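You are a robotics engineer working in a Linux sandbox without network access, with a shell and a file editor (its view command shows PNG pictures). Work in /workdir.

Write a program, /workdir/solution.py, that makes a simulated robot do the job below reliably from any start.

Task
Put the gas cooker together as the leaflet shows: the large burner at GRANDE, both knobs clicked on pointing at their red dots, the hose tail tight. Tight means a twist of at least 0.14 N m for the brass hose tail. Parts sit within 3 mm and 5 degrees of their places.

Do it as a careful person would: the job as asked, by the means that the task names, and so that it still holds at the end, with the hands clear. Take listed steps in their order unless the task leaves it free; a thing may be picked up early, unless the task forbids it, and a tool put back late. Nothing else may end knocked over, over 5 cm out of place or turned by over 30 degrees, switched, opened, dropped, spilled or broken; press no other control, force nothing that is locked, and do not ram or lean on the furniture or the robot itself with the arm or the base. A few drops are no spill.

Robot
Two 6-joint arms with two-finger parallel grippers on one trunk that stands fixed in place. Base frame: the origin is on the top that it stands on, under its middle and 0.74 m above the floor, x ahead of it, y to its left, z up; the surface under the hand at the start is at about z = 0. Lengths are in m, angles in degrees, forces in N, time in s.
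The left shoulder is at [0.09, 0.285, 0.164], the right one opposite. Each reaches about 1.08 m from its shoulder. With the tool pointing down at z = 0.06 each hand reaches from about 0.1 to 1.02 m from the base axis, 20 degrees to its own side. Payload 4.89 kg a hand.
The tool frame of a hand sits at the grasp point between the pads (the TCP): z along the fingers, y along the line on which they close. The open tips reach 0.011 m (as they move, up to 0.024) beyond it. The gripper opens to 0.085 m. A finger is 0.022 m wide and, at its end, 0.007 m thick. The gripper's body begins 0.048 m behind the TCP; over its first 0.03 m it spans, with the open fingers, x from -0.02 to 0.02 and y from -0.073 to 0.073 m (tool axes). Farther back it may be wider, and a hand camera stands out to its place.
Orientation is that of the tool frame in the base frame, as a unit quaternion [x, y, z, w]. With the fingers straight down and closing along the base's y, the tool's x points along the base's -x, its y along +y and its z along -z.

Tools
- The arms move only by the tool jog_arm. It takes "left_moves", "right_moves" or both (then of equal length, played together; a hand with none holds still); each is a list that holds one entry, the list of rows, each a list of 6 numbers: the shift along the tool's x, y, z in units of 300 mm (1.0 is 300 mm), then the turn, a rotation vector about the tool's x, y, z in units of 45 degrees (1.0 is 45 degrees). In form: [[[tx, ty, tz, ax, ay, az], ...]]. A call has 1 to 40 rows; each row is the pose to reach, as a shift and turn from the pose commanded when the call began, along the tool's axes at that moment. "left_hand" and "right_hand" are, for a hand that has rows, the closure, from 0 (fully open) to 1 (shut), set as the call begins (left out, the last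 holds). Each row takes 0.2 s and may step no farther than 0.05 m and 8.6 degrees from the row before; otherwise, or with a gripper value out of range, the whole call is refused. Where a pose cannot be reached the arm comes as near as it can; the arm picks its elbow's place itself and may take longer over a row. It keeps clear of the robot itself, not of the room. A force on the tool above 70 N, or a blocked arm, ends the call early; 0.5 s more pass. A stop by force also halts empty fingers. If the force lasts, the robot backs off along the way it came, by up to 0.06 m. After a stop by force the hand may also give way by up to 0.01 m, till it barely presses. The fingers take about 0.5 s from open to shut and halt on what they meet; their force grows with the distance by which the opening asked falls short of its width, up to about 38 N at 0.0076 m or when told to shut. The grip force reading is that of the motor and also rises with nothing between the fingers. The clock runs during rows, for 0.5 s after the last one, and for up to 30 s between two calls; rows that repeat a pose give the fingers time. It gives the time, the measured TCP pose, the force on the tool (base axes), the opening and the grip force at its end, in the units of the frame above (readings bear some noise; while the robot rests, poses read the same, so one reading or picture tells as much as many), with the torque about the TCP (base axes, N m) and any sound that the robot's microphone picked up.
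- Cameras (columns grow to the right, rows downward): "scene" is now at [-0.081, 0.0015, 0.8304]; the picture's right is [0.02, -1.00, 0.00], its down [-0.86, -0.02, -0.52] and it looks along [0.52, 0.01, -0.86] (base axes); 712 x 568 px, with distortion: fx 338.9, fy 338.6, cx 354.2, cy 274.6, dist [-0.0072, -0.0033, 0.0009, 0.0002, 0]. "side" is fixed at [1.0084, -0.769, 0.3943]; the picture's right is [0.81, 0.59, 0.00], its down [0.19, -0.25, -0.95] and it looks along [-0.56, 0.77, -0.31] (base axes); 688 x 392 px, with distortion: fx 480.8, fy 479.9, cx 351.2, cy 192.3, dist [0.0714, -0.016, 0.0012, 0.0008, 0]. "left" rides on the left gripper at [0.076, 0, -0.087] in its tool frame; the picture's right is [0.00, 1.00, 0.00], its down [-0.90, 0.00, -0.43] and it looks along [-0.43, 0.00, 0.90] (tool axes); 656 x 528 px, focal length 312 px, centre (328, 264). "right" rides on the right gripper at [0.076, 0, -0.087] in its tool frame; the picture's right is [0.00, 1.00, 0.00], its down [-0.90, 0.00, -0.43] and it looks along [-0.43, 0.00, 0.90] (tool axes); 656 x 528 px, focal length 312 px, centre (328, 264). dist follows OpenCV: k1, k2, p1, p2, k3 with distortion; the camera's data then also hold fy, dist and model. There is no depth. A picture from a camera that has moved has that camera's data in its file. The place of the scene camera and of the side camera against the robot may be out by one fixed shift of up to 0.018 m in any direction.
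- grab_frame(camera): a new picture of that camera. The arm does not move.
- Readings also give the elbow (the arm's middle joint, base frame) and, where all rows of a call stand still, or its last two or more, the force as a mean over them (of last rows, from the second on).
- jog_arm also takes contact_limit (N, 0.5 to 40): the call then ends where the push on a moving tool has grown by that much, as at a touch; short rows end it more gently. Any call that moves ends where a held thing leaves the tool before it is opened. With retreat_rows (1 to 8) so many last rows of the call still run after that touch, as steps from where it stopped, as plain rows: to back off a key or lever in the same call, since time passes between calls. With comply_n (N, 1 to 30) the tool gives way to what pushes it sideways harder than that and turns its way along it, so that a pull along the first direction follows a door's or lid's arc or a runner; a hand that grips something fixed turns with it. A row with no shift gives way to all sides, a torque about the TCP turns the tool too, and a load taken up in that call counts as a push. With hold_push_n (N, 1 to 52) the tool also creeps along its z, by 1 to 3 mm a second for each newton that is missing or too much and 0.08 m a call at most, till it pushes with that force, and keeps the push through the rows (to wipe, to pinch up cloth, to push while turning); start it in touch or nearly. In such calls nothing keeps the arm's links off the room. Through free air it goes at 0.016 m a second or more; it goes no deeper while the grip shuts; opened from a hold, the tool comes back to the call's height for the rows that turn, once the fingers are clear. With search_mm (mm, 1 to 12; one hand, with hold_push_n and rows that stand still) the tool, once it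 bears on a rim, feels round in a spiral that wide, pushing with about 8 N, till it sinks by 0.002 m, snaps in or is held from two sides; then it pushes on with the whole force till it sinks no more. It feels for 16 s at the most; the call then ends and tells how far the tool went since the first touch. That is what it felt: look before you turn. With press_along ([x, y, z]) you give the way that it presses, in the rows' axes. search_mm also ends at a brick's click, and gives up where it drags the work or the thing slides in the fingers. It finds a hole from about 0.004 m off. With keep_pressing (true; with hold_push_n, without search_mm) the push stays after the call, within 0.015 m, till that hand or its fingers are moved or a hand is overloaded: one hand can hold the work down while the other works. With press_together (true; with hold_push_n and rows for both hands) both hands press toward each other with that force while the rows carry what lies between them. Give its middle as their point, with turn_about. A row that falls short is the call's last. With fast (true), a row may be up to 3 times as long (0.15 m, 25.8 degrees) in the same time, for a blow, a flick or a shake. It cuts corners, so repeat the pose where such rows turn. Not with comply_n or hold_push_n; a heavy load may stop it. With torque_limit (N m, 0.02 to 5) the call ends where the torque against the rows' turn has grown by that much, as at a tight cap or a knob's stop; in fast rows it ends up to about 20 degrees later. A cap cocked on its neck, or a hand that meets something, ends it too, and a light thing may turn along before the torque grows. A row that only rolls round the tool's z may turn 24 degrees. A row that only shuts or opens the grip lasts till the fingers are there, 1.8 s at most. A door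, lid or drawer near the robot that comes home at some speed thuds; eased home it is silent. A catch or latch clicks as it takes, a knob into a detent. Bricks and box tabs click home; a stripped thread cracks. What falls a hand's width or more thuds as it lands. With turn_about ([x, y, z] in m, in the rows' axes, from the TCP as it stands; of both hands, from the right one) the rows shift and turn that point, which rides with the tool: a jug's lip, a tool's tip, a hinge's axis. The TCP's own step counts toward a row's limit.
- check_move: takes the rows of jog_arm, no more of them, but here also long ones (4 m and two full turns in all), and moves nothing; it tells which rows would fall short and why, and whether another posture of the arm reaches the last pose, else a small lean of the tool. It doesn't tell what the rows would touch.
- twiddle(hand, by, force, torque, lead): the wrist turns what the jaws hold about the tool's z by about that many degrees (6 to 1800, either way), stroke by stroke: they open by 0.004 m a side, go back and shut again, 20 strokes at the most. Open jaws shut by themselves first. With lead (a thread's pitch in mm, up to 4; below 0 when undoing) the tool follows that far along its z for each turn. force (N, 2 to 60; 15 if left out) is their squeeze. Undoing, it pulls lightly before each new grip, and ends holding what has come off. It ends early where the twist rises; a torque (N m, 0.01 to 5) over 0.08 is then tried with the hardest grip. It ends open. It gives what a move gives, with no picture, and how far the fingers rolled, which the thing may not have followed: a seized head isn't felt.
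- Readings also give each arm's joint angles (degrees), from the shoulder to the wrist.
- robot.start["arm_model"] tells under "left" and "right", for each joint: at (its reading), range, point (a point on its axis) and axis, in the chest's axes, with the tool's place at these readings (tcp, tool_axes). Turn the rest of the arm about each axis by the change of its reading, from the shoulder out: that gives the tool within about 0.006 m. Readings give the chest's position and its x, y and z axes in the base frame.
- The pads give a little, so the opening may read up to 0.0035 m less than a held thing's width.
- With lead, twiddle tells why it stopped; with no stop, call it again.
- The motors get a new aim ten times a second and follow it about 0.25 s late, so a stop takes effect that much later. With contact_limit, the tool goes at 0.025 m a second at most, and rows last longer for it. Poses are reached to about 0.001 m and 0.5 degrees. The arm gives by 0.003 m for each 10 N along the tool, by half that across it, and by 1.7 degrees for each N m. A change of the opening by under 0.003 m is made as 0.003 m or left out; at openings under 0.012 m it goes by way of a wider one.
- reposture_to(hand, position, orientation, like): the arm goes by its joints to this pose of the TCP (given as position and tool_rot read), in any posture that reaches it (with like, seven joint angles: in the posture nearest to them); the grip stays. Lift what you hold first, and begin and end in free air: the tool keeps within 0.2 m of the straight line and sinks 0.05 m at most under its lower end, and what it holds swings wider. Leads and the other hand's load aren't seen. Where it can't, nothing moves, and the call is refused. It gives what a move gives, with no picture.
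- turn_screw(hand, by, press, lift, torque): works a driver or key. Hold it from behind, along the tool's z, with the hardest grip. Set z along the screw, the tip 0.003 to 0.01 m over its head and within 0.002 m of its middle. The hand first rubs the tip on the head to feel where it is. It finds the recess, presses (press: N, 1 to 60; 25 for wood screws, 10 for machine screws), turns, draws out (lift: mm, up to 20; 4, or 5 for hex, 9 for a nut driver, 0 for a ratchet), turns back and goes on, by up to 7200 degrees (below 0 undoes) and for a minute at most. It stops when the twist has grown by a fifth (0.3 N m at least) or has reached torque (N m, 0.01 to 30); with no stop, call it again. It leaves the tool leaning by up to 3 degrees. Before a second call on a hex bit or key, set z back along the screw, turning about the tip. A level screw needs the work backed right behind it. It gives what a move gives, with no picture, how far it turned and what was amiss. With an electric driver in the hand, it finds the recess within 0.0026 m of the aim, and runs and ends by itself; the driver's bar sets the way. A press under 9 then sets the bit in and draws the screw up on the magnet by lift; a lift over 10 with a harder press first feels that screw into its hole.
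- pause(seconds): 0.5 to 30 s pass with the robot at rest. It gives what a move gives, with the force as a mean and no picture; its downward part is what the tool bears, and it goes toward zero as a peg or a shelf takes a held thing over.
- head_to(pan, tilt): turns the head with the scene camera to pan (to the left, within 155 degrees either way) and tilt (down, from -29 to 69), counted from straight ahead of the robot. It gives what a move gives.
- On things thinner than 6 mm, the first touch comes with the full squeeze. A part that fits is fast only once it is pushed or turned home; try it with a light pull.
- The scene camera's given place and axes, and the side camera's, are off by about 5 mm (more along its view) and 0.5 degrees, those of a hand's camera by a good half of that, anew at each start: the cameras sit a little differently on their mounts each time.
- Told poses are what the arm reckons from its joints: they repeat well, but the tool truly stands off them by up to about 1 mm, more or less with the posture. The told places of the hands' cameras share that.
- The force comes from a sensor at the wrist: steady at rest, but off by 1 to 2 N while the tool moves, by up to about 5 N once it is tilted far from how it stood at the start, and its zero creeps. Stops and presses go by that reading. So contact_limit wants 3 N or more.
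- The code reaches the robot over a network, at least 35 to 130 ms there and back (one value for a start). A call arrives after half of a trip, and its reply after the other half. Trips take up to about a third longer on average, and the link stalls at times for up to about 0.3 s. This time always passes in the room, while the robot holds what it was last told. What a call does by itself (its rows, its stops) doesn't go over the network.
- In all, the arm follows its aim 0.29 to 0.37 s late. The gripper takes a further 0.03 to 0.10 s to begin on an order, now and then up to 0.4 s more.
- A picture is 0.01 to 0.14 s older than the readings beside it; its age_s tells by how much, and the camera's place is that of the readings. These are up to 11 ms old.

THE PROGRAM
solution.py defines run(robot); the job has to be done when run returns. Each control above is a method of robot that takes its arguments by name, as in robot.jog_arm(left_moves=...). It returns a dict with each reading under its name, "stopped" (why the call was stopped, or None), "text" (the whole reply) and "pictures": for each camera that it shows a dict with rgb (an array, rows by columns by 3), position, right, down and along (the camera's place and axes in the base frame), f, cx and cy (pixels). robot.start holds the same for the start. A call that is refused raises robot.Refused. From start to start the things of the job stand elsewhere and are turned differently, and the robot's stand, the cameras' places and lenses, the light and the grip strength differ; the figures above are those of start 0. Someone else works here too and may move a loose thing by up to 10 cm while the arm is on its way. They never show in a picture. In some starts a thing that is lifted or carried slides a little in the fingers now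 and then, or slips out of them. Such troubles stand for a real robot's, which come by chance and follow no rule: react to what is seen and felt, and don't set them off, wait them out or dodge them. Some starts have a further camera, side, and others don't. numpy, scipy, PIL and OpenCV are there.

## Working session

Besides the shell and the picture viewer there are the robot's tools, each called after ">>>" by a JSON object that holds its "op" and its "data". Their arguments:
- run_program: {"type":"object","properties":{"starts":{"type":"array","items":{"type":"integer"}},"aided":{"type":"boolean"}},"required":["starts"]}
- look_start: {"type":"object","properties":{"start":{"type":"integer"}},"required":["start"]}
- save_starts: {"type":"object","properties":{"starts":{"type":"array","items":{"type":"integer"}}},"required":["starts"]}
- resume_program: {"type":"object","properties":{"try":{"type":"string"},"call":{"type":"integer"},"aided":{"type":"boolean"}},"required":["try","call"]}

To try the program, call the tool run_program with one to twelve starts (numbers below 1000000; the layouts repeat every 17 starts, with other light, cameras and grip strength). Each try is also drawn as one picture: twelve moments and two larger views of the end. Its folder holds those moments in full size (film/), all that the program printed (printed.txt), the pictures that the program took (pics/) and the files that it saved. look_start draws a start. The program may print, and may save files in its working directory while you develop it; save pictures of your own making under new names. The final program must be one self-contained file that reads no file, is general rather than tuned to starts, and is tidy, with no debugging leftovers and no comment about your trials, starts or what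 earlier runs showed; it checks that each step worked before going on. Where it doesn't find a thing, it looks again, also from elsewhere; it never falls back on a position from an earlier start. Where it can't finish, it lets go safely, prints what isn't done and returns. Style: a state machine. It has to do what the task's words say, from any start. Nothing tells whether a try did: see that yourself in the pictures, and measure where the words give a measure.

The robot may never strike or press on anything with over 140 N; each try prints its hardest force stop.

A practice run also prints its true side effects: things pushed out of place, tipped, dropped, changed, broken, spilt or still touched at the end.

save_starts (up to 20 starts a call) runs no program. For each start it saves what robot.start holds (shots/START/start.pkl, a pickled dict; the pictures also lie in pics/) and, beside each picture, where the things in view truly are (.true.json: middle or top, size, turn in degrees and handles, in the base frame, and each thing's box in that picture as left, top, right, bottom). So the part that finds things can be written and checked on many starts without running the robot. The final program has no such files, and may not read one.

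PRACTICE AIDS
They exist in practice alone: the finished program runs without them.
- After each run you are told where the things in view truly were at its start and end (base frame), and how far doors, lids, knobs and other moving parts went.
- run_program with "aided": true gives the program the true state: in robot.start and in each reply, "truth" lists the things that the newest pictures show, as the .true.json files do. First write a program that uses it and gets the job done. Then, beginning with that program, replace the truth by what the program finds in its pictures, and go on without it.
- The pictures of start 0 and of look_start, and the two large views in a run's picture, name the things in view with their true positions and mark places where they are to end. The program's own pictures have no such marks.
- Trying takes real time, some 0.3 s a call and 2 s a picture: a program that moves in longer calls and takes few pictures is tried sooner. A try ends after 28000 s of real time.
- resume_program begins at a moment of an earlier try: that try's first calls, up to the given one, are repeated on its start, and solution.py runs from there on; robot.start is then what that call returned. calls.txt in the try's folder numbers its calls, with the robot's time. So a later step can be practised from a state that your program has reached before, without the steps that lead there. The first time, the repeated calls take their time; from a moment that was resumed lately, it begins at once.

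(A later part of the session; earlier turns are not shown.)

```bash
cd /workdir && ls && cat build.sh && wc -l src/*.py solution.py && python3 lint.py
```

```text
__pycache__
ba0.py
bak
build.sh
cal0R.npy
dev.py
devwrap.py
e31.py
e32.py
e33.py
e34.py
e35.py
e36.py
e37.py
ed.py
explib.py
fake.py
fakeall.sh
hook_drop.py
hook_leaf.py
hook_room.py
hook_self.py
hook_t2.py
hook_tail.py
hook_tumble.py
keep
kin0.py
lint.py
mkset.py
mount0.pkl
mount1.pkl
parts2.pkl
pics
runs
rz.py
seekset.pkl
shots
slips.py
solution.py
src
start0
summ.py
t1.py
t10.py
t11.py
t12.py
t13.py
t14.py
t15.py
t16.py
t17.py
t18.py
t19.py
t2.py
t20.py
t21.py
t22.py
t23.py
t24.py
t25.py
t26.py
t27.py
t28.py
t29.py
t3.py
t30.py
t31.py
t32.py
t33.py
t34.py
t35.py
t36.py
t37.py
t38.py
t39.py
t4.py
t40.py
t41.py
t42.py
t43.py
t44.py
t45.py
t46.py
t47.py
t48.py
t49.py
t5.py
t50.py
t6.py
t7.py
t8.py
t9.py
tools.py
tumbled.pkl
tumbled_ref.pkl
tune.py
view
vis0.py
#!/bin/bash
# usage: build.sh [final | hookfile]
cd /workdir
cat src/[0-9]_*.py | cat -s | python3 -c "
import sys,re
s=sys.stdin.read()
s=re.sub(r'\n+(?=(def |class |@|# -----))', '\n\n\n', s)
s=re.sub(r'(\n@[^\n]*)\n+', r'\1\n', s)
s=re.sub(r'(\n# -----[^\n]*)\n+', r'\1\n\n', s)
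s=re.sub(r'(\n(?:    [^\n]*))\n\n(?=[A-Z_]+(?:, [A-Z_]+)* = )', r'\1\n\n\n', s)
sys.stdout.write(s.rstrip()+'\n')" > solution.py
if [ "$1" != final ]; then cat devwrap.py >> solution.py; [ -n "$1" ] && cat "$1" >> solution.py; fi
python3 -m py_compile solution.py && wc -l solution.py
   191 src/1_geometry.py
   136 src/2_shapes.py
   277 src/3_vision.py
   193 src/4_arms.py
   111 src/5_parts.py
   283 src/6_scene.py
   299 src/7_motion.py
   490 src/8_task.py
  2044 solution.py
  4024 total
unused arg DEVHOOK a
```

```bash
cd /workdir && cat src/1_geometry.py src/2_shapes.py
```

```text
"""Put the two-burner gas cooker together in the order of its leaflet.

Lengths are in mm and angles in degrees, except where they pass to or from the robot.
A pose is a 4 x 4 matrix. A part's own frame has z along its axis and its origin at its foot.
"""
import contextlib
import enum
import functools
import itertools
from dataclasses import dataclass, field

import cv2
import numpy as np
from numpy.linalg import inv, norm
from scipy.spatial.distance import cdist
from scipy.spatial.transform import Rotation


# ---------------------------------------------------------------- poses and solids

def shift(x=0.0, y=0.0, z=0.0):
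    pose = np.eye(4)
    pose[:3, 3] = x, y, z
    return pose


def turn(x=0.0, y=0.0, z=0.0):
    """A turn by the rotation vector (x, y, z)."""
    pose = np.eye(4)
    pose[:3, :3] = cv2.Rodrigues(np.radians([x, y, z]))[0]
    return pose


def step(six):
    return shift(*six[:3]) @ turn(*six[3:])


def step_between(start, end):
    """The shift and rotation vector that lead from one pose to another, in the axes of the first."""
    change = inv(start) @ end
    return np.r_[change[:3, 3], Rotation.from_matrix(change[:3, :3]).as_rotvec(degrees=True)]


def line(start, end, spacing=8.0):
    """Poses in close steps on the straight way from one pose to another."""
    change = step_between(start, end)
    count = int(np.ceil(max(norm(change[:3]) / spacing, norm(change[3:]) / 2) - 0.001))
    return [start @ step(change * k / count) for k in range(1, count + 1)]


def carried(pose, points):
    return points @ pose[:3, :3].T + pose[:3, 3]


def yaw_of(pose):
    return np.degrees(np.arctan2(pose[1, 0] - pose[0, 1], pose[0, 0] + pose[1, 1]))


def tilt_of(pose):
    return np.degrees(np.arccos(np.clip(pose[2, 2], -1, 1)))


def levelled(pose):
    return shift(*pose[:3, 3]) @ turn(z=yaw_of(pose))


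def apart(first, second):
    return norm(first[:3, 3] - second[:3, 3])


def wrapped(angle, period=360):
    return (angle + period / 2) % period - period / 2


class Box:
    """A box between the given limits along the axes of a pose."""

    def __init__(self, x, y, z, pose=np.eye(4)):
        limits = np.sort(np.array([x, y, z], float))
        self.half = (limits[:, 1] - limits[:, 0]) / 2
        self.pose = pose @ shift(*limits.mean(1))
        self.inward = inv(self.pose)

    def distance(self, points):
        over = np.abs(carried(self.inward, points)) - self.half
        x, y, z = np.moveaxis(over, -1, 0)
        outside = np.maximum(x, 0) ** 2 + np.maximum(y, 0) ** 2 + np.maximum(z, 0) ** 2
        return np.sqrt(outside) + np.minimum(np.maximum(np.maximum(x, y), z), 0)

    def skin(self, spacing):
        """Points all over the surface."""
        axes = [np.linspace(-half, half, int(np.ceil(2 * half / spacing)) + 1) for half in self.half]
        points = np.array(list(itertools.product(*axes)))
        return carried(self.pose, points[np.isclose(np.abs(points), self.half).any(1)])


class Lathe:
    """A solid of revolution about an upright axis, given by its outline of (radius, height) corners."""

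    CELL = 0.125
    MARGIN = 8.0

    def __init__(self, outline, at=(0, 0)):
        outline = np.array(outline, float)
        self.at = at
        self.low = np.array([-self.MARGIN, outline[:, 1].min() - self.MARGIN])
        self.high = outline.max(0) + self.MARGIN
        outline[outline[:, 0] == 0, 0] = -self.MARGIN
        filled = np.zeros(((self.high - self.low) / self.CELL).astype(int)[::-1] + 2, np.uint8)
        cv2.fillPoly(filled, [np.round((outline - self.low) / self.CELL).astype(np.int32)], 1)
        outside, inside = (cv2.distanceTransform(mask, cv2.DIST_L2, 0) for mask in (1 - filled, filled))
        self.table = (outside - np.maximum(inside - 1, 0)) * self.CELL

    def distance(self, points):
        r, z = np.hypot(points[..., 0] - self.at[0], points[..., 1] - self.at[1]), points[..., 2]
        near_r, near_z = np.minimum(r, self.high[0]), np.clip(z, self.low[1], self.high[1])
        rows = ((near_z - self.low[1]) / self.CELL + 0.5).astype(int)
        columns = ((near_r - self.low[0]) / self.CELL + 0.5).astype(int)
        return self.table[rows, columns] + np.hypot(r - near_r, z - near_z)


def circle(r, z, at=(0, 0), spacing=2.5):
    """Edge points of a level circle, each row a place and a direction."""
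    angle = np.linspace(0, 2 * np.pi, int(np.clip(2 * np.pi * r / spacing, 16, 80)), endpoint=False)
    cos, sin, zero = np.cos(angle), np.sin(angle), 0 * angle
    return np.c_[at[0] + r * cos, at[1] + r * sin, z + zero, -sin, cos, zero]


def segment(start, end, spacing=2.5):
    """Edge points of a straight line, each row a place and a direction."""
    start, end = np.array(start, float), np.array(end, float)
    count = max(2, round(norm(end - start) / spacing))
    places = start + (end - start) * (np.arange(count)[:, None] + 0.5) / count
    return np.c_[places, np.tile((end - start) / norm(end - start), (count, 1))]


def frame(x, y, z, spacing=2.5, corner=0.0):
    """Edge points of a level rectangle, without its corners."""
    lengthwise = [segment((x[0] + corner, side, z), (x[1] - corner, side, z), spacing) for side in y]
    crosswise = [segment((side, y[0] + corner, z), (side, y[1] - corner, z), spacing) for side in x]
    return np.vstack(lengthwise + crosswise)


def flanks(r, z, spacing=2.5):
    """Edge points of lines all round an upright cylinder, between two heights."""
    return np.vstack([segment((x, y, z[0]), (x, y, z[1]), spacing) for x, y, _ in dots(r, 0, int(7 * np.sqrt(r)))])


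def moved(pose, edges):
    return np.c_[carried(pose, edges[:, :3]), edges[:, 3:] @ pose[:3, :3].T]


def dots(r, z, count=8, at=(0, 0)):
    angle = np.linspace(0, 2 * np.pi, count, endpoint=False)
    return np.c_[at[0] + r * np.cos(angle), at[1] + r * np.sin(angle), z + 0 * angle]


class Shape:
    """What a kind of thing fills (solids) and how it looks (edges, and spots of known colours).

    The outline holds rounded edges, which show only against the background.
    """

    def __init__(self, solids, edges=(), spots=(), period=0, outline=np.empty((0, 6)), clarity=1.0):
        self.solids = solids
        self.edges = np.vstack([outline, *edges])
        self.rounded = np.arange(len(self.edges)) < len(outline)
        self.sharp = len(self.edges) - len(outline)  # how many of the edge points are not rounded
        self.spots = [(colour, np.array(points, float)) for colour, points in spots]
        self.period = period  # the least turn about z that shows no change; 0 for a round thing
        self.clarity = clarity  # less than 1 where glints spoil its looks
        self.size = norm(self.edges[:, :3], axis=1).max(initial=0)
        self.hull = self.edges[~self.rounded, :3][::2]
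        self.middle = np.array([0, 0, self.edges[:, 2].max(initial=0) / 2])

    def distance(self, points):
        return np.min([solid.distance(points) for solid in self.solids], axis=0)


@dataclass(eq=False)
class Thing:
    shape: Shape
    pose: np.ndarray = None

    def distance(self, points):
        return self.shape.distance(carried(inv(self.pose), points))

    @property
    def middle(self):
        return carried(self.pose, self.shape.middle)


# ---------------------------------------------------------------- the things of the job

PLATE_TOP = 66.0
TRAY_FLOOR = 4.0
GRANDE, CHICO = -1, 1  # the side of the cooker's x on which each burner lies
SOCKET = {side: (88.0 * side, 26.0) for side in (GRANDE, CHICO)}
SPINDLE = {side: (45.0 * side, -82.0) for side in (GRANDE, CHICO)}
RED_DOT = {side: (45.0 * side, -59.1) for side in (GRANDE, CHICO)}
INLET = (130.0, 134.0)
BOARD = shift(z=3) @ turn(y=-120)  # the leaflet's board: x runs up its slope, z into it
BOARD_LENGTH = 302.0
QUARTERS = [turn(z=angle) for angle in (45, 135, 225, 315)]


def cooker_shape():
    solids = [Box((-180, 180), (-110, 110), (0, 59.5)), Box((-174, 174), (-104, 104), (0, PLATE_TOP)),
              Box((125, 135), (110, 139), (30, 60)),
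              Lathe([(0, 60), (9.5, 60), (9.5, 67.4), (6, 68), (6, 76), (4.9, 78), (0, 78)], INLET)]
    edges = [circle(9.45, 67.4, INLET, 1.5), circle(6, 76, INLET, 1.5), circle(4.9, 78, INLET, 1.5)]
    for side, bore in ((GRANDE, 13.95), (CHICO, 10.95)):
        solids.append(Lathe([(bore - 1.55, 60), (19, 60), (19, 73.2), (18.3, 74), (bore, 74),
                             (bore - 1.55, 72.3)], SOCKET[side]))
        solids.append(Lathe([(0, 60), (3, 60), (3, 77.9), (2, 79.3), (0, 79.3)], SPINDLE[side]))
        edges += [circle(19, 73.2, SOCKET[side]), circle(bore, 74, SOCKET[side]),
                  circle(bore - 1.55, 72.3, SOCKET[side]), circle(2.93, 66.4, SOCKET[side]),
                  circle(2.86, 66.2, RED_DOT[side]), circle(2.94, 77.9, SPINDLE[side])]
    spots = [("white", list(itertools.product((-165, -110, 0, 110, 165), (-95, -45, 95), [PLATE_TOP]))),
             ("brass", dots(6.5, 68, 6, INLET))]
    return Shape(solids, edges, spots, period=360, outline=frame((-180, 180), (-110, 110), 59.7, spacing=7, corner=14))


def tray_shape():
    solids = [Box((-165, 165), (-115, 115), (0, TRAY_FLOOR))]
    for side in (-1, 1):
        solids += [Box((-165, 165), (111 * side, 115 * side), (0, 13)),
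                   Box((161 * side, 165 * side), (-115, 115), (0, 13))]
    spots = [("teal", frame((-155, 155), (-105, 105), TRAY_FLOOR, spacing=45)[:, :3])]
    return Shape(solids, [frame((-165, 165), (-115, 115), 12, spacing=7, corner=12)], spots, period=180)


def leaflet_shape():
    """The leaning board on its stand, facing along x, with the origin under the middle of its lower edge."""
    solids = [Box((0, BOARD_LENGTH), (-210, 210), (0, 3), BOARD), Box((-193, 0), (-210, 210), (0, 3))]
    outline = frame((0, BOARD_LENGTH), (-211, 211), 0, spacing=8)
    margin = frame((3, BOARD_LENGTH - 3), (-207, 207), 0, spacing=30)[:, :3]
    return Shape(solids, [moved(BOARD, outline)], [("white", carried(BOARD, margin))], period=360)


def dish_shape():
    outline = [(19.7, 0), (49, 0), (52, 3), (52, 12), (49, 12), (49, 5), (46, 2), (19.7, 2)]
    edges = [circle(52.05, 11.9), circle(48.95, 11.9), circle(45.85, 2), circle(19.7, 1.8), circle(49, 0, spacing=6)]
    return Shape([Lathe(outline)], edges, [("steel", np.vstack([dots(r, z) for r in (27, 42) for z in (0, 2)]))])


def head_shape(r):
    outline = [(0, 0), (r * 0.45, 0), (r * 0.45, 7), (r, 12), (r, 23), (r - 4, 23), (r - 5, 22), (r - 5, 16), (0, 16)]
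    edges = [circle(r, 23), circle(r - 4, 23), circle(r - 5.1, 21.9), circle(r, 11.8), circle(r * 0.45, 0)]
    spots = np.r_[dots(r - 2.5, 23), dots(r - 8, 19), dots(r - 3, 11), dots(r * 0.45, 3)]
    return Shape([Lathe(outline)], edges, [("steel", spots)], outline=flanks(r, (13, 22), 4))


def ring_shape(r):
    outline = [(r - 10, 0), (r - 5.5, 0), (r - 5.5, 6), (r, 6), (r, 14.2), (r - 1, 15), (r - 9, 15),
               (r - 10.1, 13.6)]
    edges = [circle(r, 14.2), circle(r - 9, 15), circle(r - 10.1, 13.6), circle(r, 6.1), circle(r - 5.5, 0),
             circle(r - 10, 0)]
    spots = np.r_[dots(r - 4.5, 15, 12), dots(r - 2.5, 6), dots(r - 7.5, 0)]
    return Shape([Lathe(outline)], edges, [("brass", spots)])


def cap_shape(r):
    outline = [(0, 0), (r - 12, 0), (r - 12, 6), (r, 6), (r, 12.2), (r * 0.6, 13.4), (0, 14)]
    edges = [circle(r, 12.25), circle(r, 5.85), circle(r - 12, 0)]
    spots = np.r_[dots(r - 4, 13, 12), dots(r * 0.4, 14, 6), dots(r - 4, 6, 12), dots(r * 0.3, 0, 6)]
    sides = np.r_[flanks(r, (6, 12), 2), flanks(r - 12, (0, 6), 2)]
    return Shape([Lathe(outline)], edges, [("black", spots)], outline=sides)


def support_shape():
    """The pan support, turned as it stands on the cooker: its arms lie on the diagonals."""
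    solids = [Lathe([(53.5, 0), (60, 0), (60, 7), (53.5, 7)])]
    edges = [circle(59.6, 6.8), circle(53.55, 6.6), circle(60, 0), circle(53.45, 1.5)]
    spots = [dots(56.7, 7, 16), dots(56.7, 0, 16)]
    for quarter in QUARTERS:
        solids += [Box((54, 63), (-2.5, 2.5), (0, 46), quarter), Box((30, 70), (-2.3, 2.3), (45, 53), quarter)]
        edges += [moved(quarter, segment((32, y, z), (68, y, z))) for y in (-2.5, 2.5) for z in (45.2, 52.8)]
        spots += [carried(quarter, segment((32, 0, z), (68, 0, z), 9)[:, :3]) for z in (45, 53)]
    return Shape(solids, edges, [("black", np.vstack(spots))], period=90)


def knob_shape():
    """The knob, with its white mark toward +y."""
    solids = [Lathe([(0, 0), (16, 0), (16, 7), (7, 10), (0, 10)]), Box((-6, 6), (-15, 15), (0, 21))]
    edges = [circle(16, 7.05), circle(15.9, 0.3), frame((-5.95, 5.95), (-15, 15), 21, 2, corner=1.5),
             frame((-1.5, 1.5), (2.7, 14.6), 22.05, 1.5), circle(3.6, 0)]
    edges += [segment((x, y, 11), (x, y, 20)) for x in (-5.8, 5.8) for y in (-14.8, 14.8)]
    spots = [("black", np.r_[dots(11, 9, 2), [(0, -5, 22), (0, -10, 22)], dots(11, 0, 6), dots(6, 16, 2)]),
             ("bright", [(0, y, 22) for y in (5, 8, 11)])]
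    return Shape(solids, edges, spots, period=360, outline=flanks(16, (1, 6)))


def tail_shape():
    outline = [(0, 0), (11.4, 0), (11.3, 12.4), (4.5, 16), (4.8, 32), (4, 37.5), (0, 37.5)]
    edges = [circle(11.4, 0, spacing=2), circle(11.2, 12.45, spacing=2), circle(4.05, 37.5, spacing=1),
             circle(2.43, 37.6, spacing=1), circle(6, 0)]
    spots = np.r_[dots(8, 14.5), dots(3.3, 37.5, 4), dots(11.4, 6), dots(4.6, 22, 6), dots(4.8, 31, 6)]
    sides = np.r_[flanks(11.3, (1, 12)), flanks(4.5, (19, 35))]
    return Shape([Lathe(outline)], edges, [("brass", spots)], outline=sides, clarity=0.6)


COOKER, TRAY, LEAFLET = cooker_shape(), tray_shape(), leaflet_shape()
DISH, SUPPORT, KNOB, TAIL = dish_shape(), support_shape(), knob_shape(), tail_shape()
BURNER_RADIUS = {GRANDE: 27, CHICO: 20}
HEAD = {side: head_shape(r) for side, r in BURNER_RADIUS.items()}
RING = {side: ring_shape(r) for side, r in BURNER_RADIUS.items()}
CAP = {side: cap_shape(r + 1) for side, r in BURNER_RADIUS.items()}
# The robot's trunk, and with a margin the wall and its key cabinet behind the right shoulder.
ROOM = Thing(Shape([Box((-130, 40), (-45, 45), (0, 950)), Box((-600, -135), (-900, -495), (0, 1200)),
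                    Box((-600, -175), (-900, -425), (640, 1200))], [segment((0, 0, 0), (0, 0, 1500), 100)]), np.eye(4))


def tip_reach(opening):
    """How far the finger tips stand out beyond the tool's origin."""
    return np.sqrt(56.8 ** 2 - (37 - (85 - opening) / 2) ** 2) - 32.8


def gripper_boxes(opening):
    """Pads first, then the fingers' links and the palm, in the tool's frame."""
    tip, half = tip_reach(opening), opening / 2
    fingers = [Box((-x, x), ((half + inner) * side, (half + outer) * side), (tip - back, tip - front))
               for x, inner, outer, back, front in ((11, 0, 7.5, 38, 0), (17, 2, 15, 60, 34), (14, 15, 32, 60, 45))
               for side in (-1, 1)]
    return fingers + [Box((-20, 20), (-43 - 0.36 * opening, 43 + 0.36 * opening), (-100, tip - 58))]
```

```bash
cd /workdir && cat src/3_vision.py src/4_arms.py
```

```text
# ---------------------------------------------------------------- seeing

# Lower and upper limits of a colour's log brightness, log red / green and log blue / green,
# all against the white of the cooker.
COLOURS = {
    "white": ((-0.7, -0.12, -0.18), (0.6, 0.12, 0.22)),
    "bright": ((-0.8, -0.15, -0.2), (0.6, 0.15, 0.3)),
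    "steel": ((-1.1, -0.12, -0.05), (0.4, 0.14, 0.3)),
    "black": ((-4.0, -0.7, -0.1), (-1.1, 0.25, 0.4)),
    "brass": ((-1.8, -0.1, -3.0), (0.2, 0.5, -0.7)),
    "teal": ((-1.8, -2.0, -0.1), (0.1, -0.3, 0.4)),
}
COLOUR_SOFTNESS = (0.3, 0.1, 0.15)
FEWEST_EDGES = 40
SIGHT_STEPS = np.geomspace(1.2, 330, 56)


def sampled(image, pixels, interpolation=cv2.INTER_LINEAR):
    """The image's values at an (n, m, 2) array of pixel places."""
    pixels = np.ascontiguousarray(pixels, np.float32)
    return np.concatenate([cv2.remap(image, pixels[first:first + 30000], None, interpolation,
                                     borderMode=cv2.BORDER_REPLICATE)
                           for first in range(0, len(pixels), 30000)])


def sight_lines(points, eye, steps=SIGHT_STEPS):
    """For each point a row of points on the way from it to an eye."""
    length = norm(eye - points, axis=1)[:, None]
    return points[:, None] + (eye - points)[:, None] * np.minimum(steps / length, 1)[..., None]


def showing(thing, eye):
    """Which edges can show to an eye: none that points at it, and a rounded one only against the background."""
    shape, eye = thing.shape, carried(inv(thing.pose), eye)
    points, directions = shape.edges[:, :3], shape.edges[:, 3:]
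    shown = np.abs(((eye - points) * directions).sum(1)) < 0.9 * norm(eye - points, axis=1)
    behind = sight_lines(points[shape.rounded], eye, np.array([-1.5, -3, -6, -10]))
    shown[shape.rounded] &= shape.distance(behind).min(1) > -0.3
    return shown


def features(thing, eye):
    """A few of the edges and spots that a thing turns toward an eye."""
    def facing(rows):
        return rows[thing.distance(sight_lines(rows[:, :3], eye, SIGHT_STEPS[:45:2])).min(1) > -0.3]

    edges = thing.shape.edges[showing(thing, eye)]
    spots = [(colour, facing(carried(thing.pose, points))) for colour, points in thing.shape.spots]
    return facing(moved(thing.pose, edges[::max(1, len(edges) // 110)])), [spot for spot in spots if len(spot[1])]


@dataclass
class Camera:
    """What is learnt about a hand's camera: how it sits off its told place, and how it shows white."""
    mount: np.ndarray = field(default_factory=lambda: np.eye(4))
    white: np.ndarray = None


class View:
    """One picture of a hand's camera, with the tool's pose and the gripper's opening at that time."""

    def __init__(self, picture, camera, tool, opening):
        self.camera, self.tool = camera, tool
        self.gripper = Thing(Shape(gripper_boxes(opening)), tool)
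        self.image = np.asarray(picture["rgb"], np.float32)
        self.focal, self.middle = float(picture["f"]), np.array([picture["cx"], picture["cy"]], np.float32)
        self.told = shift(*np.multiply(picture["position"], 1000))
        axes = np.transpose([picture["right"], picture["down"], picture["along"]])
        self.told[:3, :3] = Rotation.from_matrix(axes).as_matrix()
        self.maps = {}

    @property
    def pose(self):
        return self.told @ self.camera.mount

    def pixels(self, local):
        """The pixel places of points given in the camera's frame."""
        return local[..., :2] / np.maximum(local[..., 2:], 1) * self.focal + self.middle

    def across(self, local, directions):
        """The unit normals in the picture of edges given in the camera's frame."""
        along = directions[..., :2] * local[..., 2:] - local[..., :2] * directions[..., 2:]
        return along[..., ::-1] * np.float32([-1, 1]) / (np.hypot(along[..., :1], along[..., 1:]) + 1e-6)

    def within(self, pixels):
        height, width = self.image.shape[:2]
        u, v = pixels[..., 0], pixels[..., 1]
        return (u > 4) & (u < width - 5) & (v > 4) & (v < height - 5)

    def sees(self, points, thing, others=()):
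        """Which of a thing's points are in the picture, hidden neither by itself, the gripper nor others."""
        lines = sight_lines(points, self.pose[:3, 3])
        seen = self.within(self.pixels(carried(inv(self.pose), points))) & (self.gripper.distance(lines).min(1) > 1)
        for other in {thing, *others}:
            if apart(other.pose, thing.pose) < other.shape.size + thing.shape.size + 60:
                seen &= other.distance(lines).min(1) > -0.3
        return seen

    def edges_seen(self, thing, others):
        """Those of a thing's edges, in its own frame, that the picture should show."""
        edges = thing.shape.edges[showing(thing, self.pose[:3, 3])]
        return edges[self.sees(carried(thing.pose, edges[:, :3]), thing, others)]

    def edge_map(self, blur):
        """Per pixel the doubled angle of the edge there, as a vector of length 0 (no edge) to 1."""
        if blur not in self.maps:
            smooth = cv2.GaussianBlur(np.sqrt(self.image + 8), (0, 0), blur)
            du, dv = (cv2.Sobel(smooth, cv2.CV_32F, *order) * (blur / 8) for order in ((1, 0), (0, 1)))
            uu, vv, uv = (du * du).sum(2), (dv * dv).sum(2), (du * dv).sum(2)
            self.maps[blur] = np.dstack([uu - vv, 2 * uv]) / (uu + vv + 0.12)[..., None]
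        return self.maps[blur]

    def colour_map(self, colour):
        """Per pixel how well it suits a colour, from 0 to 1."""
        if colour not in self.maps:
            ratio = np.log((self.image + 4) / (self.camera.white + 4))
            tone = np.dstack([ratio[..., 1], ratio[..., 0] - ratio[..., 1], ratio[..., 2] - ratio[..., 1]])
            off = (tone - np.clip(tone, *COLOURS[colour])) / COLOUR_SOFTNESS
            self.maps[colour] = np.exp(-(off ** 2).sum(2)).astype(np.float32)
        return self.maps[colour]

    def edge_fit(self, local, directions, blur):
        normal = self.across(local, directions)
        doubled = sampled(self.edge_map(blur), self.pixels(local))
        u, v = normal[..., 0], normal[..., 1]
        return doubled[..., 0] * (u * u - v * v) + doubled[..., 1] * 2 * u * v

    def find_edges(self, edges, span):
        """Seeks each edge within span pixels across it. Gives its place, its normal and a weight."""
        local = moved(inv(self.pose), edges)
        expected, normal = self.pixels(local[:, :3]), self.across(local[:, :3], local[:, 3:])
        offsets = np.arange(-span - 1, span + 1.01, 0.5)
        line = expected[:, None] + normal[:, None] * offsets[:, None]
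        along = (normal[:, ::-1] * (-1, 1))[:, None]
        profile = sum(sampled(self.image, line + k * along, cv2.INTER_CUBIC) for k in (-1, 0, 1)) / 3
        slope = norm(profile[:, 2:] - profile[:, :-2], axis=2)
        before, here, after, offsets = slope[:, :-2], slope[:, 1:-1], slope[:, 2:], offsets[2:-2]
        merit = ((here > before) & (here >= after)) * np.sqrt(here) * np.exp(-(offsets / span) ** 2)
        best = np.arange(len(edges)), merit.argmax(1)
        before, here, after = before[best], here[best], after[best]
        offset = offsets[best[1]] + 0.25 * (before - after) / np.minimum(before - 2 * here + after, -1e-3)
        weight = (merit[best] > 0) * np.clip((here - 4) / 16, 0, 1)
        return expected + normal * np.clip(offset, -span, span)[:, None], normal, weight


def colour_scores(spots, view, places):
    """How well the picture's colours suit the spots, shifted to each of the places."""
    inward = inv(view.pose)
    origins = carried(inward, places).astype(np.float32)[:, None]
    score = np.zeros(len(places), np.float32)
    for colour, points in spots:
        pixels = view.pixels(origins + (points @ inward[:3, :3].T).astype(np.float32))
        score += (sampled(view.colour_map(colour), pixels) * view.within(pixels)).mean(1) / len(spots)
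    return score


def edge_scores(edges, view, places, blur):
    """How well the picture shows the edges, shifted to each of the places."""
    inward = inv(view.pose)
    edges = (edges.reshape(-1, 3) @ inward[:3, :3].T).reshape(-1, 6).astype(np.float32)
    local = carried(inward, places).astype(np.float32)[:, None] + edges[:, :3]
    return (view.edge_fit(local, edges[:, 3:], blur) * view.within(view.pixels(local))).mean(1)


def grid(x, y, heights, spacing):
    axes = [np.arange(low, high + spacing / 2, spacing) for low, high in (x, y)]
    return np.stack(np.meshgrid(*axes, heights), -1).reshape(-1, 3)


def scores(shape, view, places, attitudes, spacing, count):
    """How well a picture shows a shape in each attitude at each place; edges count only where the colours suit."""
    eye = view.pose[:3, 3] - places.mean(0)
    blur = float(np.clip(np.round(0.6 * spacing * view.focal / norm(eye)), 1, 4))
    looks = [features(Thing(shape, attitude), eye) for attitude in attitudes]
    colour = np.array([colour_scores(spots, view, places) for _, spots in looks])
    least = np.clip(np.sort(colour, axis=None)[-min(colour.size, 6000 * count)], 0.15, 0.8)
    score = np.zeros_like(colour)
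    for k, (edges, _) in enumerate(looks):
        kept = colour[k] >= least
        if kept.any():
            score[k, kept] = np.sqrt(colour[k, kept]) * edge_scores(edges, view, places[kept], blur)
    return score


def scan(shape, views, places, attitudes, spacing, count=1):
    """The best distinct poses of a shape among all pairs of places (so far apart) and attitudes."""
    score, poses = sum(scores(shape, view, places, attitudes, spacing, count) for view in views), []
    while len(poses) < count and score.max() > 0:
        k, n = np.unravel_index(score.argmax(), score.shape)
        poses.append(shift(*places[n]) @ attitudes[k])
        score[:, norm(places[:, :2] - places[n, :2], axis=1) < 0.6 * shape.size] = 0
    return poses


def edge_fits(thing, views, others):
    """How well each edge in sight shows in the pictures, up to 1; a single 0 if they are too few to tell."""
    fits = []
    for view in views:
        local = moved(inv(view.pose) @ thing.pose, view.edges_seen(thing, others))[None]
        fits += list(view.edge_fit(local[..., :3], local[..., 3:], 1.0)[0]) if local.size else []
    return np.array(fits if len(fits) >= min(0.15 * thing.shape.sharp, FEWEST_EDGES) else [0.0])


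def colour_fit(thing, views, others):
    """How well the pictures' colours suit a thing at its pose, from 0 to about 1."""
    suits = [[] for _ in thing.shape.spots]
    for view in views:
        for suit, (colour, points) in zip(suits, thing.shape.spots):
            points = carried(thing.pose, points)
            pixels = view.pixels(carried(inv(view.pose), points))[None]
            suit += list(sampled(view.colour_map(colour), pixels)[0, view.sees(points, thing, others)])
    return np.mean([np.mean(suit) for suit in suits if suit] or [0.0]) / thing.shape.clarity


def match(thing, views, others=()):
    """How well the pictures show a thing at its pose, from 0 to about 1."""
    return max(edge_fits(thing, views, others).mean(), 0) * colour_fit(thing, views, others)


def evidence(thing, views, others):
    """How much in the pictures speaks for a pose: every edge that shows adds to it, a clear picture about 0.3."""
    return (edge_fits(thing, views, others) - 0.2).sum() / thing.shape.sharp * colour_fit(thing, views, others)


def refine(thing, views, slack, others=(), spans=(4, 2.5, 1.5), axes=None, mount_slack=None):
    """Moves a thing till its edges lie on those in the pictures.

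    slack tells how far it is likely to be off, as a shift and a turn in the given axes, or else its own.
    With mount_slack, the mount of the camera that took the pictures is fitted along with it.
    """
    camera, first_pose, first_mount = views[0].camera, thing.pose, views[0].camera.mount
    scale = np.r_[slack, [] if mount_slack is None else mount_slack]
    state = np.zeros(len(scale))
    axes = first_pose if axes is None else axes
    in_axes = inv(axes) @ first_pose

    def adopt(values):
        thing.pose = axes @ step((values * scale)[:6]) @ in_axes
        if mount_slack is not None:
            camera.mount = first_mount @ step((values * scale)[6:])

    def misses(values):
        adopt(values)
        return np.concatenate([((view.pixels(carried(inv(view.pose) @ thing.pose, points)) - found) * normal).sum(1)
                               for view, points, found, normal, _ in marks])

    shown = [(view, view.edges_seen(thing, others)) for view in views]
    shown = [(view, seen) for view, seen in shown if len(seen)]
    for span in np.repeat(spans, 2) if shown else ():
        marks = [(view, seen[:, :3], *view.find_edges(moved(thing.pose, seen), span)) for view, seen in shown]
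        weight, miss = np.concatenate([mark[-1] for mark in marks]), misses(state)
        slopes = np.transpose([(misses(state + 0.01 * unit) - miss) / 0.01 for unit in np.eye(len(state))])
        change = np.zeros(len(state))
        for _ in range(4):
            trust = slopes.T * (0.5 * weight / (1 + ((miss + slopes @ change) / (0.35 * span)) ** 2))
            change = -np.linalg.solve(trust @ slopes + np.eye(len(state)), trust @ miss + state)
        state = state + change
        adopt(state)


def best_fit(guesses, views, slack, others, spans, axes=None):
    """Refines each guess at a thing's pose. Gives the best one's score, and that guess."""
    for guess in guesses:
        refine(guess, views, slack, others, spans, axes)
    return max(((match(guess, views, others), guess) for guess in guesses), key=lambda fit: fit[0], default=(0.0, None))



def polish(thing, views, others):
    """The best fit of a thing, tilt and all, round about its pose. Gives the score and the fitted thing."""
    shape, middle = thing.shape, shift(*thing.shape.middle)
    turns = [*dots(0, 0, 1), *dots(12, 0, 6), *dots(24, 0, 10), *((0, 0, yaw) for yaw in range(30, shape.period, 30))]
    guesses = [Thing(shape, thing.pose @ middle @ turn(*vector) @ inv(middle)) for vector in turns]
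    slack = (3, 3, 3, 8, 8, 8 if shape.period else 0.01)
    _, best = best_fit(guesses, views, slack, others, (4, 2.5, 1.5))
    return best_fit([best], views, slack, others, (4, 2.5, 1.5))

# ---------------------------------------------------------------- the arms

DOWN = np.diag([-1.0, 1.0, -1.0, 1.0])  # the fingers straight down, closing along y
SHOULDER = np.array([60.0, -420.0, 164.0])  # of the right arm; the left is its mirror image
UPPER_ARM, FOREARM, WRIST_SIDE, WRIST_AHEAD, WRIST_TO_TOOL = 425.0, 392.0, 134.0, 100.0, 242.0
FULL_OPENING = 85.0


def balls(start, end, radius, count):
    return np.c_[np.linspace(start, end, count), np.full(count, radius)]


def clearance(first, second):
    """The least gap between two sets of balls."""
    return (cdist(first[:, :3], second[:, :3]) - first[:, 3:] - second[:, 3]).min()


def housing_balls():
    """The drum at the foot of the upper arm, which swings forward when the arm turns outward."""
    return np.array([(62 * np.cos(angle), side, 62 * np.sin(angle), 6)
                     for angle in np.radians(range(0, 360, 15)) for side in (142, 172, 202)])


LINK_BALLS = [
    housing_balls(),
    np.r_[balls((0, 138, 90), (0, 138, UPPER_ARM), 58, 8), balls((0, 0, UPPER_ARM), (0, 140, UPPER_ARM), 68, 3)],
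    balls((0, 7, 60), (0, 7, FOREARM), 48, 8),
    np.r_[balls((0, 50, 0), (0, WRIST_SIDE, 0), 52, 3), balls((-20, WRIST_SIDE, 0), (100, WRIST_SIDE, 0), 52, 3)],
    np.r_[balls((0, 0, -270), (0, 0, -125), 46, 5), balls((50, 0, -108), (82, 0, -100), 28, 2)],
]
ELBOW_BALL, WRIST_BALL, TOOL_BALL = np.cumsum([len(link) for link in LINK_BALLS])[1:4]  # where each stretch begins


@functools.cache
def gripper_skin(opening):
    """Points on the pads, and points on the rest of the gripper."""
    boxes = gripper_boxes(opening)
    return np.vstack([box.skin(5.5) for box in boxes[:2]]), np.vstack([box.skin(16) for box in boxes[2:]])


class Trouble(Exception):
    """A step did not go as planned."""


class NoWay(Trouble):
    """A move could not be made, for want of a free way."""


class Dropped(Trouble):
    """The held part left the fingers."""


class Hand:
    """One arm with its gripper and camera.

    A posture is (pan, lift, elbow, pitch, swing, roll), as the right arm would take it.
    """

    def __init__(self, link, name):
        self.link, self.name = link, name
        self.side = 1 if name == "left" else -1
        self.mirror = np.diag([1.0, -self.side, 1.0, 1.0])
        self.shoulder = carried(self.mirror, SHOULDER)
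        self.column = balls(self.shoulder * (1, 1, 0), self.shoulder, 75, 5)
        self.camera = Camera()
        self.rest = shift(330, 250 * self.side, 600) @ DOWN
        self.barred = []  # postures at which the arm has fallen short

    @property
    def tool(self):
        pose = shift(*np.multiply(self.link.reading[self.name + "_position"], 1000))
        pose[:3, :3] = Rotation.from_quat(self.link.reading[self.name + "_tool_rot"]).as_matrix()
        return pose

    @property
    def opening(self):
        return float(np.clip(1000 * self.link.reading[self.name + "_width"], 0, FULL_OPENING))

    def posture(self, tool, spare=5.0):
        """The posture for a pose of the tool, or None where there is none with so many degrees to spare."""
        tool = self.mirror @ tool @ self.mirror
        x, y, z = tool[:3, 3] - WRIST_TO_TOOL * tool[:3, 2] - SHOULDER
        if np.hypot(x, y) < WRIST_SIDE + 10:
            return None
        pan = np.degrees(np.arctan2(y, x) - np.arcsin(WRIST_SIDE / np.hypot(x, y)))
        pitch, swing, roll = Rotation.from_matrix((turn(z=-pan) @ tool @ DOWN)[:3, :3]).as_euler("YXZ", degrees=True)
        ahead = np.sqrt(x * x + y * y - WRIST_SIDE ** 2) - WRIST_AHEAD * np.cos(np.radians(pitch))
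        up = z + WRIST_AHEAD * np.sin(np.radians(pitch))
        reach = np.hypot(ahead, up)
        within_reach = 150 + 3 * spare < reach < min(812 - 2 * spare, 816.9)
        if not within_reach or abs(roll) > 176 - spare or abs(swing) > 75 - spare:
            return None
        elbow = np.arccos((reach ** 2 - UPPER_ARM ** 2 - FOREARM ** 2) / (2 * UPPER_ARM * FOREARM))
        lift = np.arctan2(ahead, up) - np.arctan2(FOREARM * np.sin(elbow), UPPER_ARM + FOREARM * np.cos(elbow))
        lift, elbow = np.degrees([lift, elbow])
        if not (-90 + spare < lift < 107 - spare and -61 + spare < lift + elbow - pitch < 268 - spare):
            return None
        return np.array([pan, lift, elbow, pitch, swing, roll])

    def frames(self, posture):
        """The poses of the housing, upper arm, forearm, wrist and tool, before they are mirrored."""
        pan, lift, elbow, pitch, swing, roll = posture
        housing = shift(*SHOULDER) @ turn(z=pan)
        upper = housing @ turn(y=lift)
        fore = upper @ shift(z=UPPER_ARM) @ turn(y=elbow)
        wrist = fore @ shift(z=FOREARM) @ turn(y=pitch - lift - elbow)
        tool = wrist @ shift(WRIST_AHEAD, WRIST_SIDE) @ turn(x=swing) @ turn(z=roll) @ DOWN @ shift(z=WRIST_TO_TOOL)
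        return housing, upper, fore, wrist, tool

    def tool_at(self, posture):
        return self.mirror @ self.frames(posture)[-1] @ self.mirror

    def body(self, posture):
        """Balls (place and radius) that cover the arm and the camera."""
        return np.vstack([np.c_[carried(self.mirror @ pose, link[:, :3]), link[:, 3]]
                          for pose, link in zip(self.frames(posture), LINK_BALLS)])

    def look(self):
        picture = self.link.robot.grab_frame(camera=self.name)["pictures"][self.name]
        return View(picture, self.camera, self.tool, self.opening)

    def jog(self, rows, opening=None, **options):
        """Plays rows (shift and turn from the present pose). Tells whether a touch ended them."""
        options[self.name + "_moves"] = [(np.array(rows) / [300, 300, 300, 45, 45, 45]).tolist()]
        if opening is not None:
            options[self.name + "_hand"] = float(np.clip(1 - opening / FULL_OPENING, 0, 1))
        reply = self.link.call("jog_arm", **options)
        stopped = reply["stopped"] or ""
        if "left the tool" in stopped:
            raise Dropped(stopped)
        feeling = options.keys() & {"contact_limit", "hold_push_n", "torque_limit"}
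        if "out of reach" in reply["text"]:
            raise NoWay("the arm fell short of a pose")
        if stopped and not feeling:
            raise Trouble(stopped)
        if not feeling and np.any(rows) and norm(reply[self.name + "_force"]) > 15:
            raise Trouble("the hand bears on something")
        return bool(stopped)

    def follow(self, path, opening=None, stride=45.0, **options):
        """Goes through a close series of poses in as few rows as will do. Tells whether a touch ended it."""
        done = 0
        while done < len(path):
            start, rows = self.tool, [np.zeros(6)]
            ahead = [step_between(start, pose) for pose in path[done:]]
            for row, following in zip(ahead, ahead[1:] + [None]):
                done += 1
                if following is None or (norm((following - rows[-1]).reshape(2, 3), axis=1) > (stride, 8.2)).any():
                    rows.append(row)
                    if len(rows) > 36 or norm(row[3:]) > 150:
                        break
            settling = [] if options else rows[-1:]
            if self.jog(rows[1:] + settling, opening, **options):
                return True
        return False

    def straight(self, goal, opening=None, stride=45.0, **options):
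        return self.follow(line(self.tool, goal, min(stride, 8)) or [goal], opening, stride, **options)

    def feel(self, goal, force):
        """Goes gently straight to a pose. Tells whether a touch has twice held it up."""
        return all(self.straight(goal, stride=4.5, contact_limit=force) and apart(self.tool, goal) > 1.5
                   for _ in range(2))

    def settle(self, goal, opening=None, stride=45.0, tolerance=1.2):
        """Goes straight to a pose unless it is there already, and once more if it falls short."""
        for _ in range(2):
            if norm(step_between(self.tool, goal)) > tolerance or abs((opening or self.opening) - self.opening) > 3:
                self.straight(goal, opening, stride)

    def grip(self, opening):
        self.jog(np.zeros((3, 6)), opening)

    def press(self, force, rows=5, **options):
        """Pushes straight down with a force."""
        self.jog(np.zeros((rows, 6)), hold_push_n=force, press_along=(-self.tool[2, :3]).tolist(), **options)


class Link:
    """The robot, with its newest readings and the sounds that it has heard."""

    def __init__(self, robot):
        self.robot, self.reading, self.sounds = robot, robot.start, []

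    def call(self, control, **arguments):
        try:
            self.reading = getattr(self.robot, control)(**arguments)
        except self.robot.Refused as refusal:
            raise Trouble(f"the robot refused: {refusal}") from refusal
        self.sounds += [line for line in self.reading["text"].split("\n") if line.startswith("heard")]
        return self.reading
```

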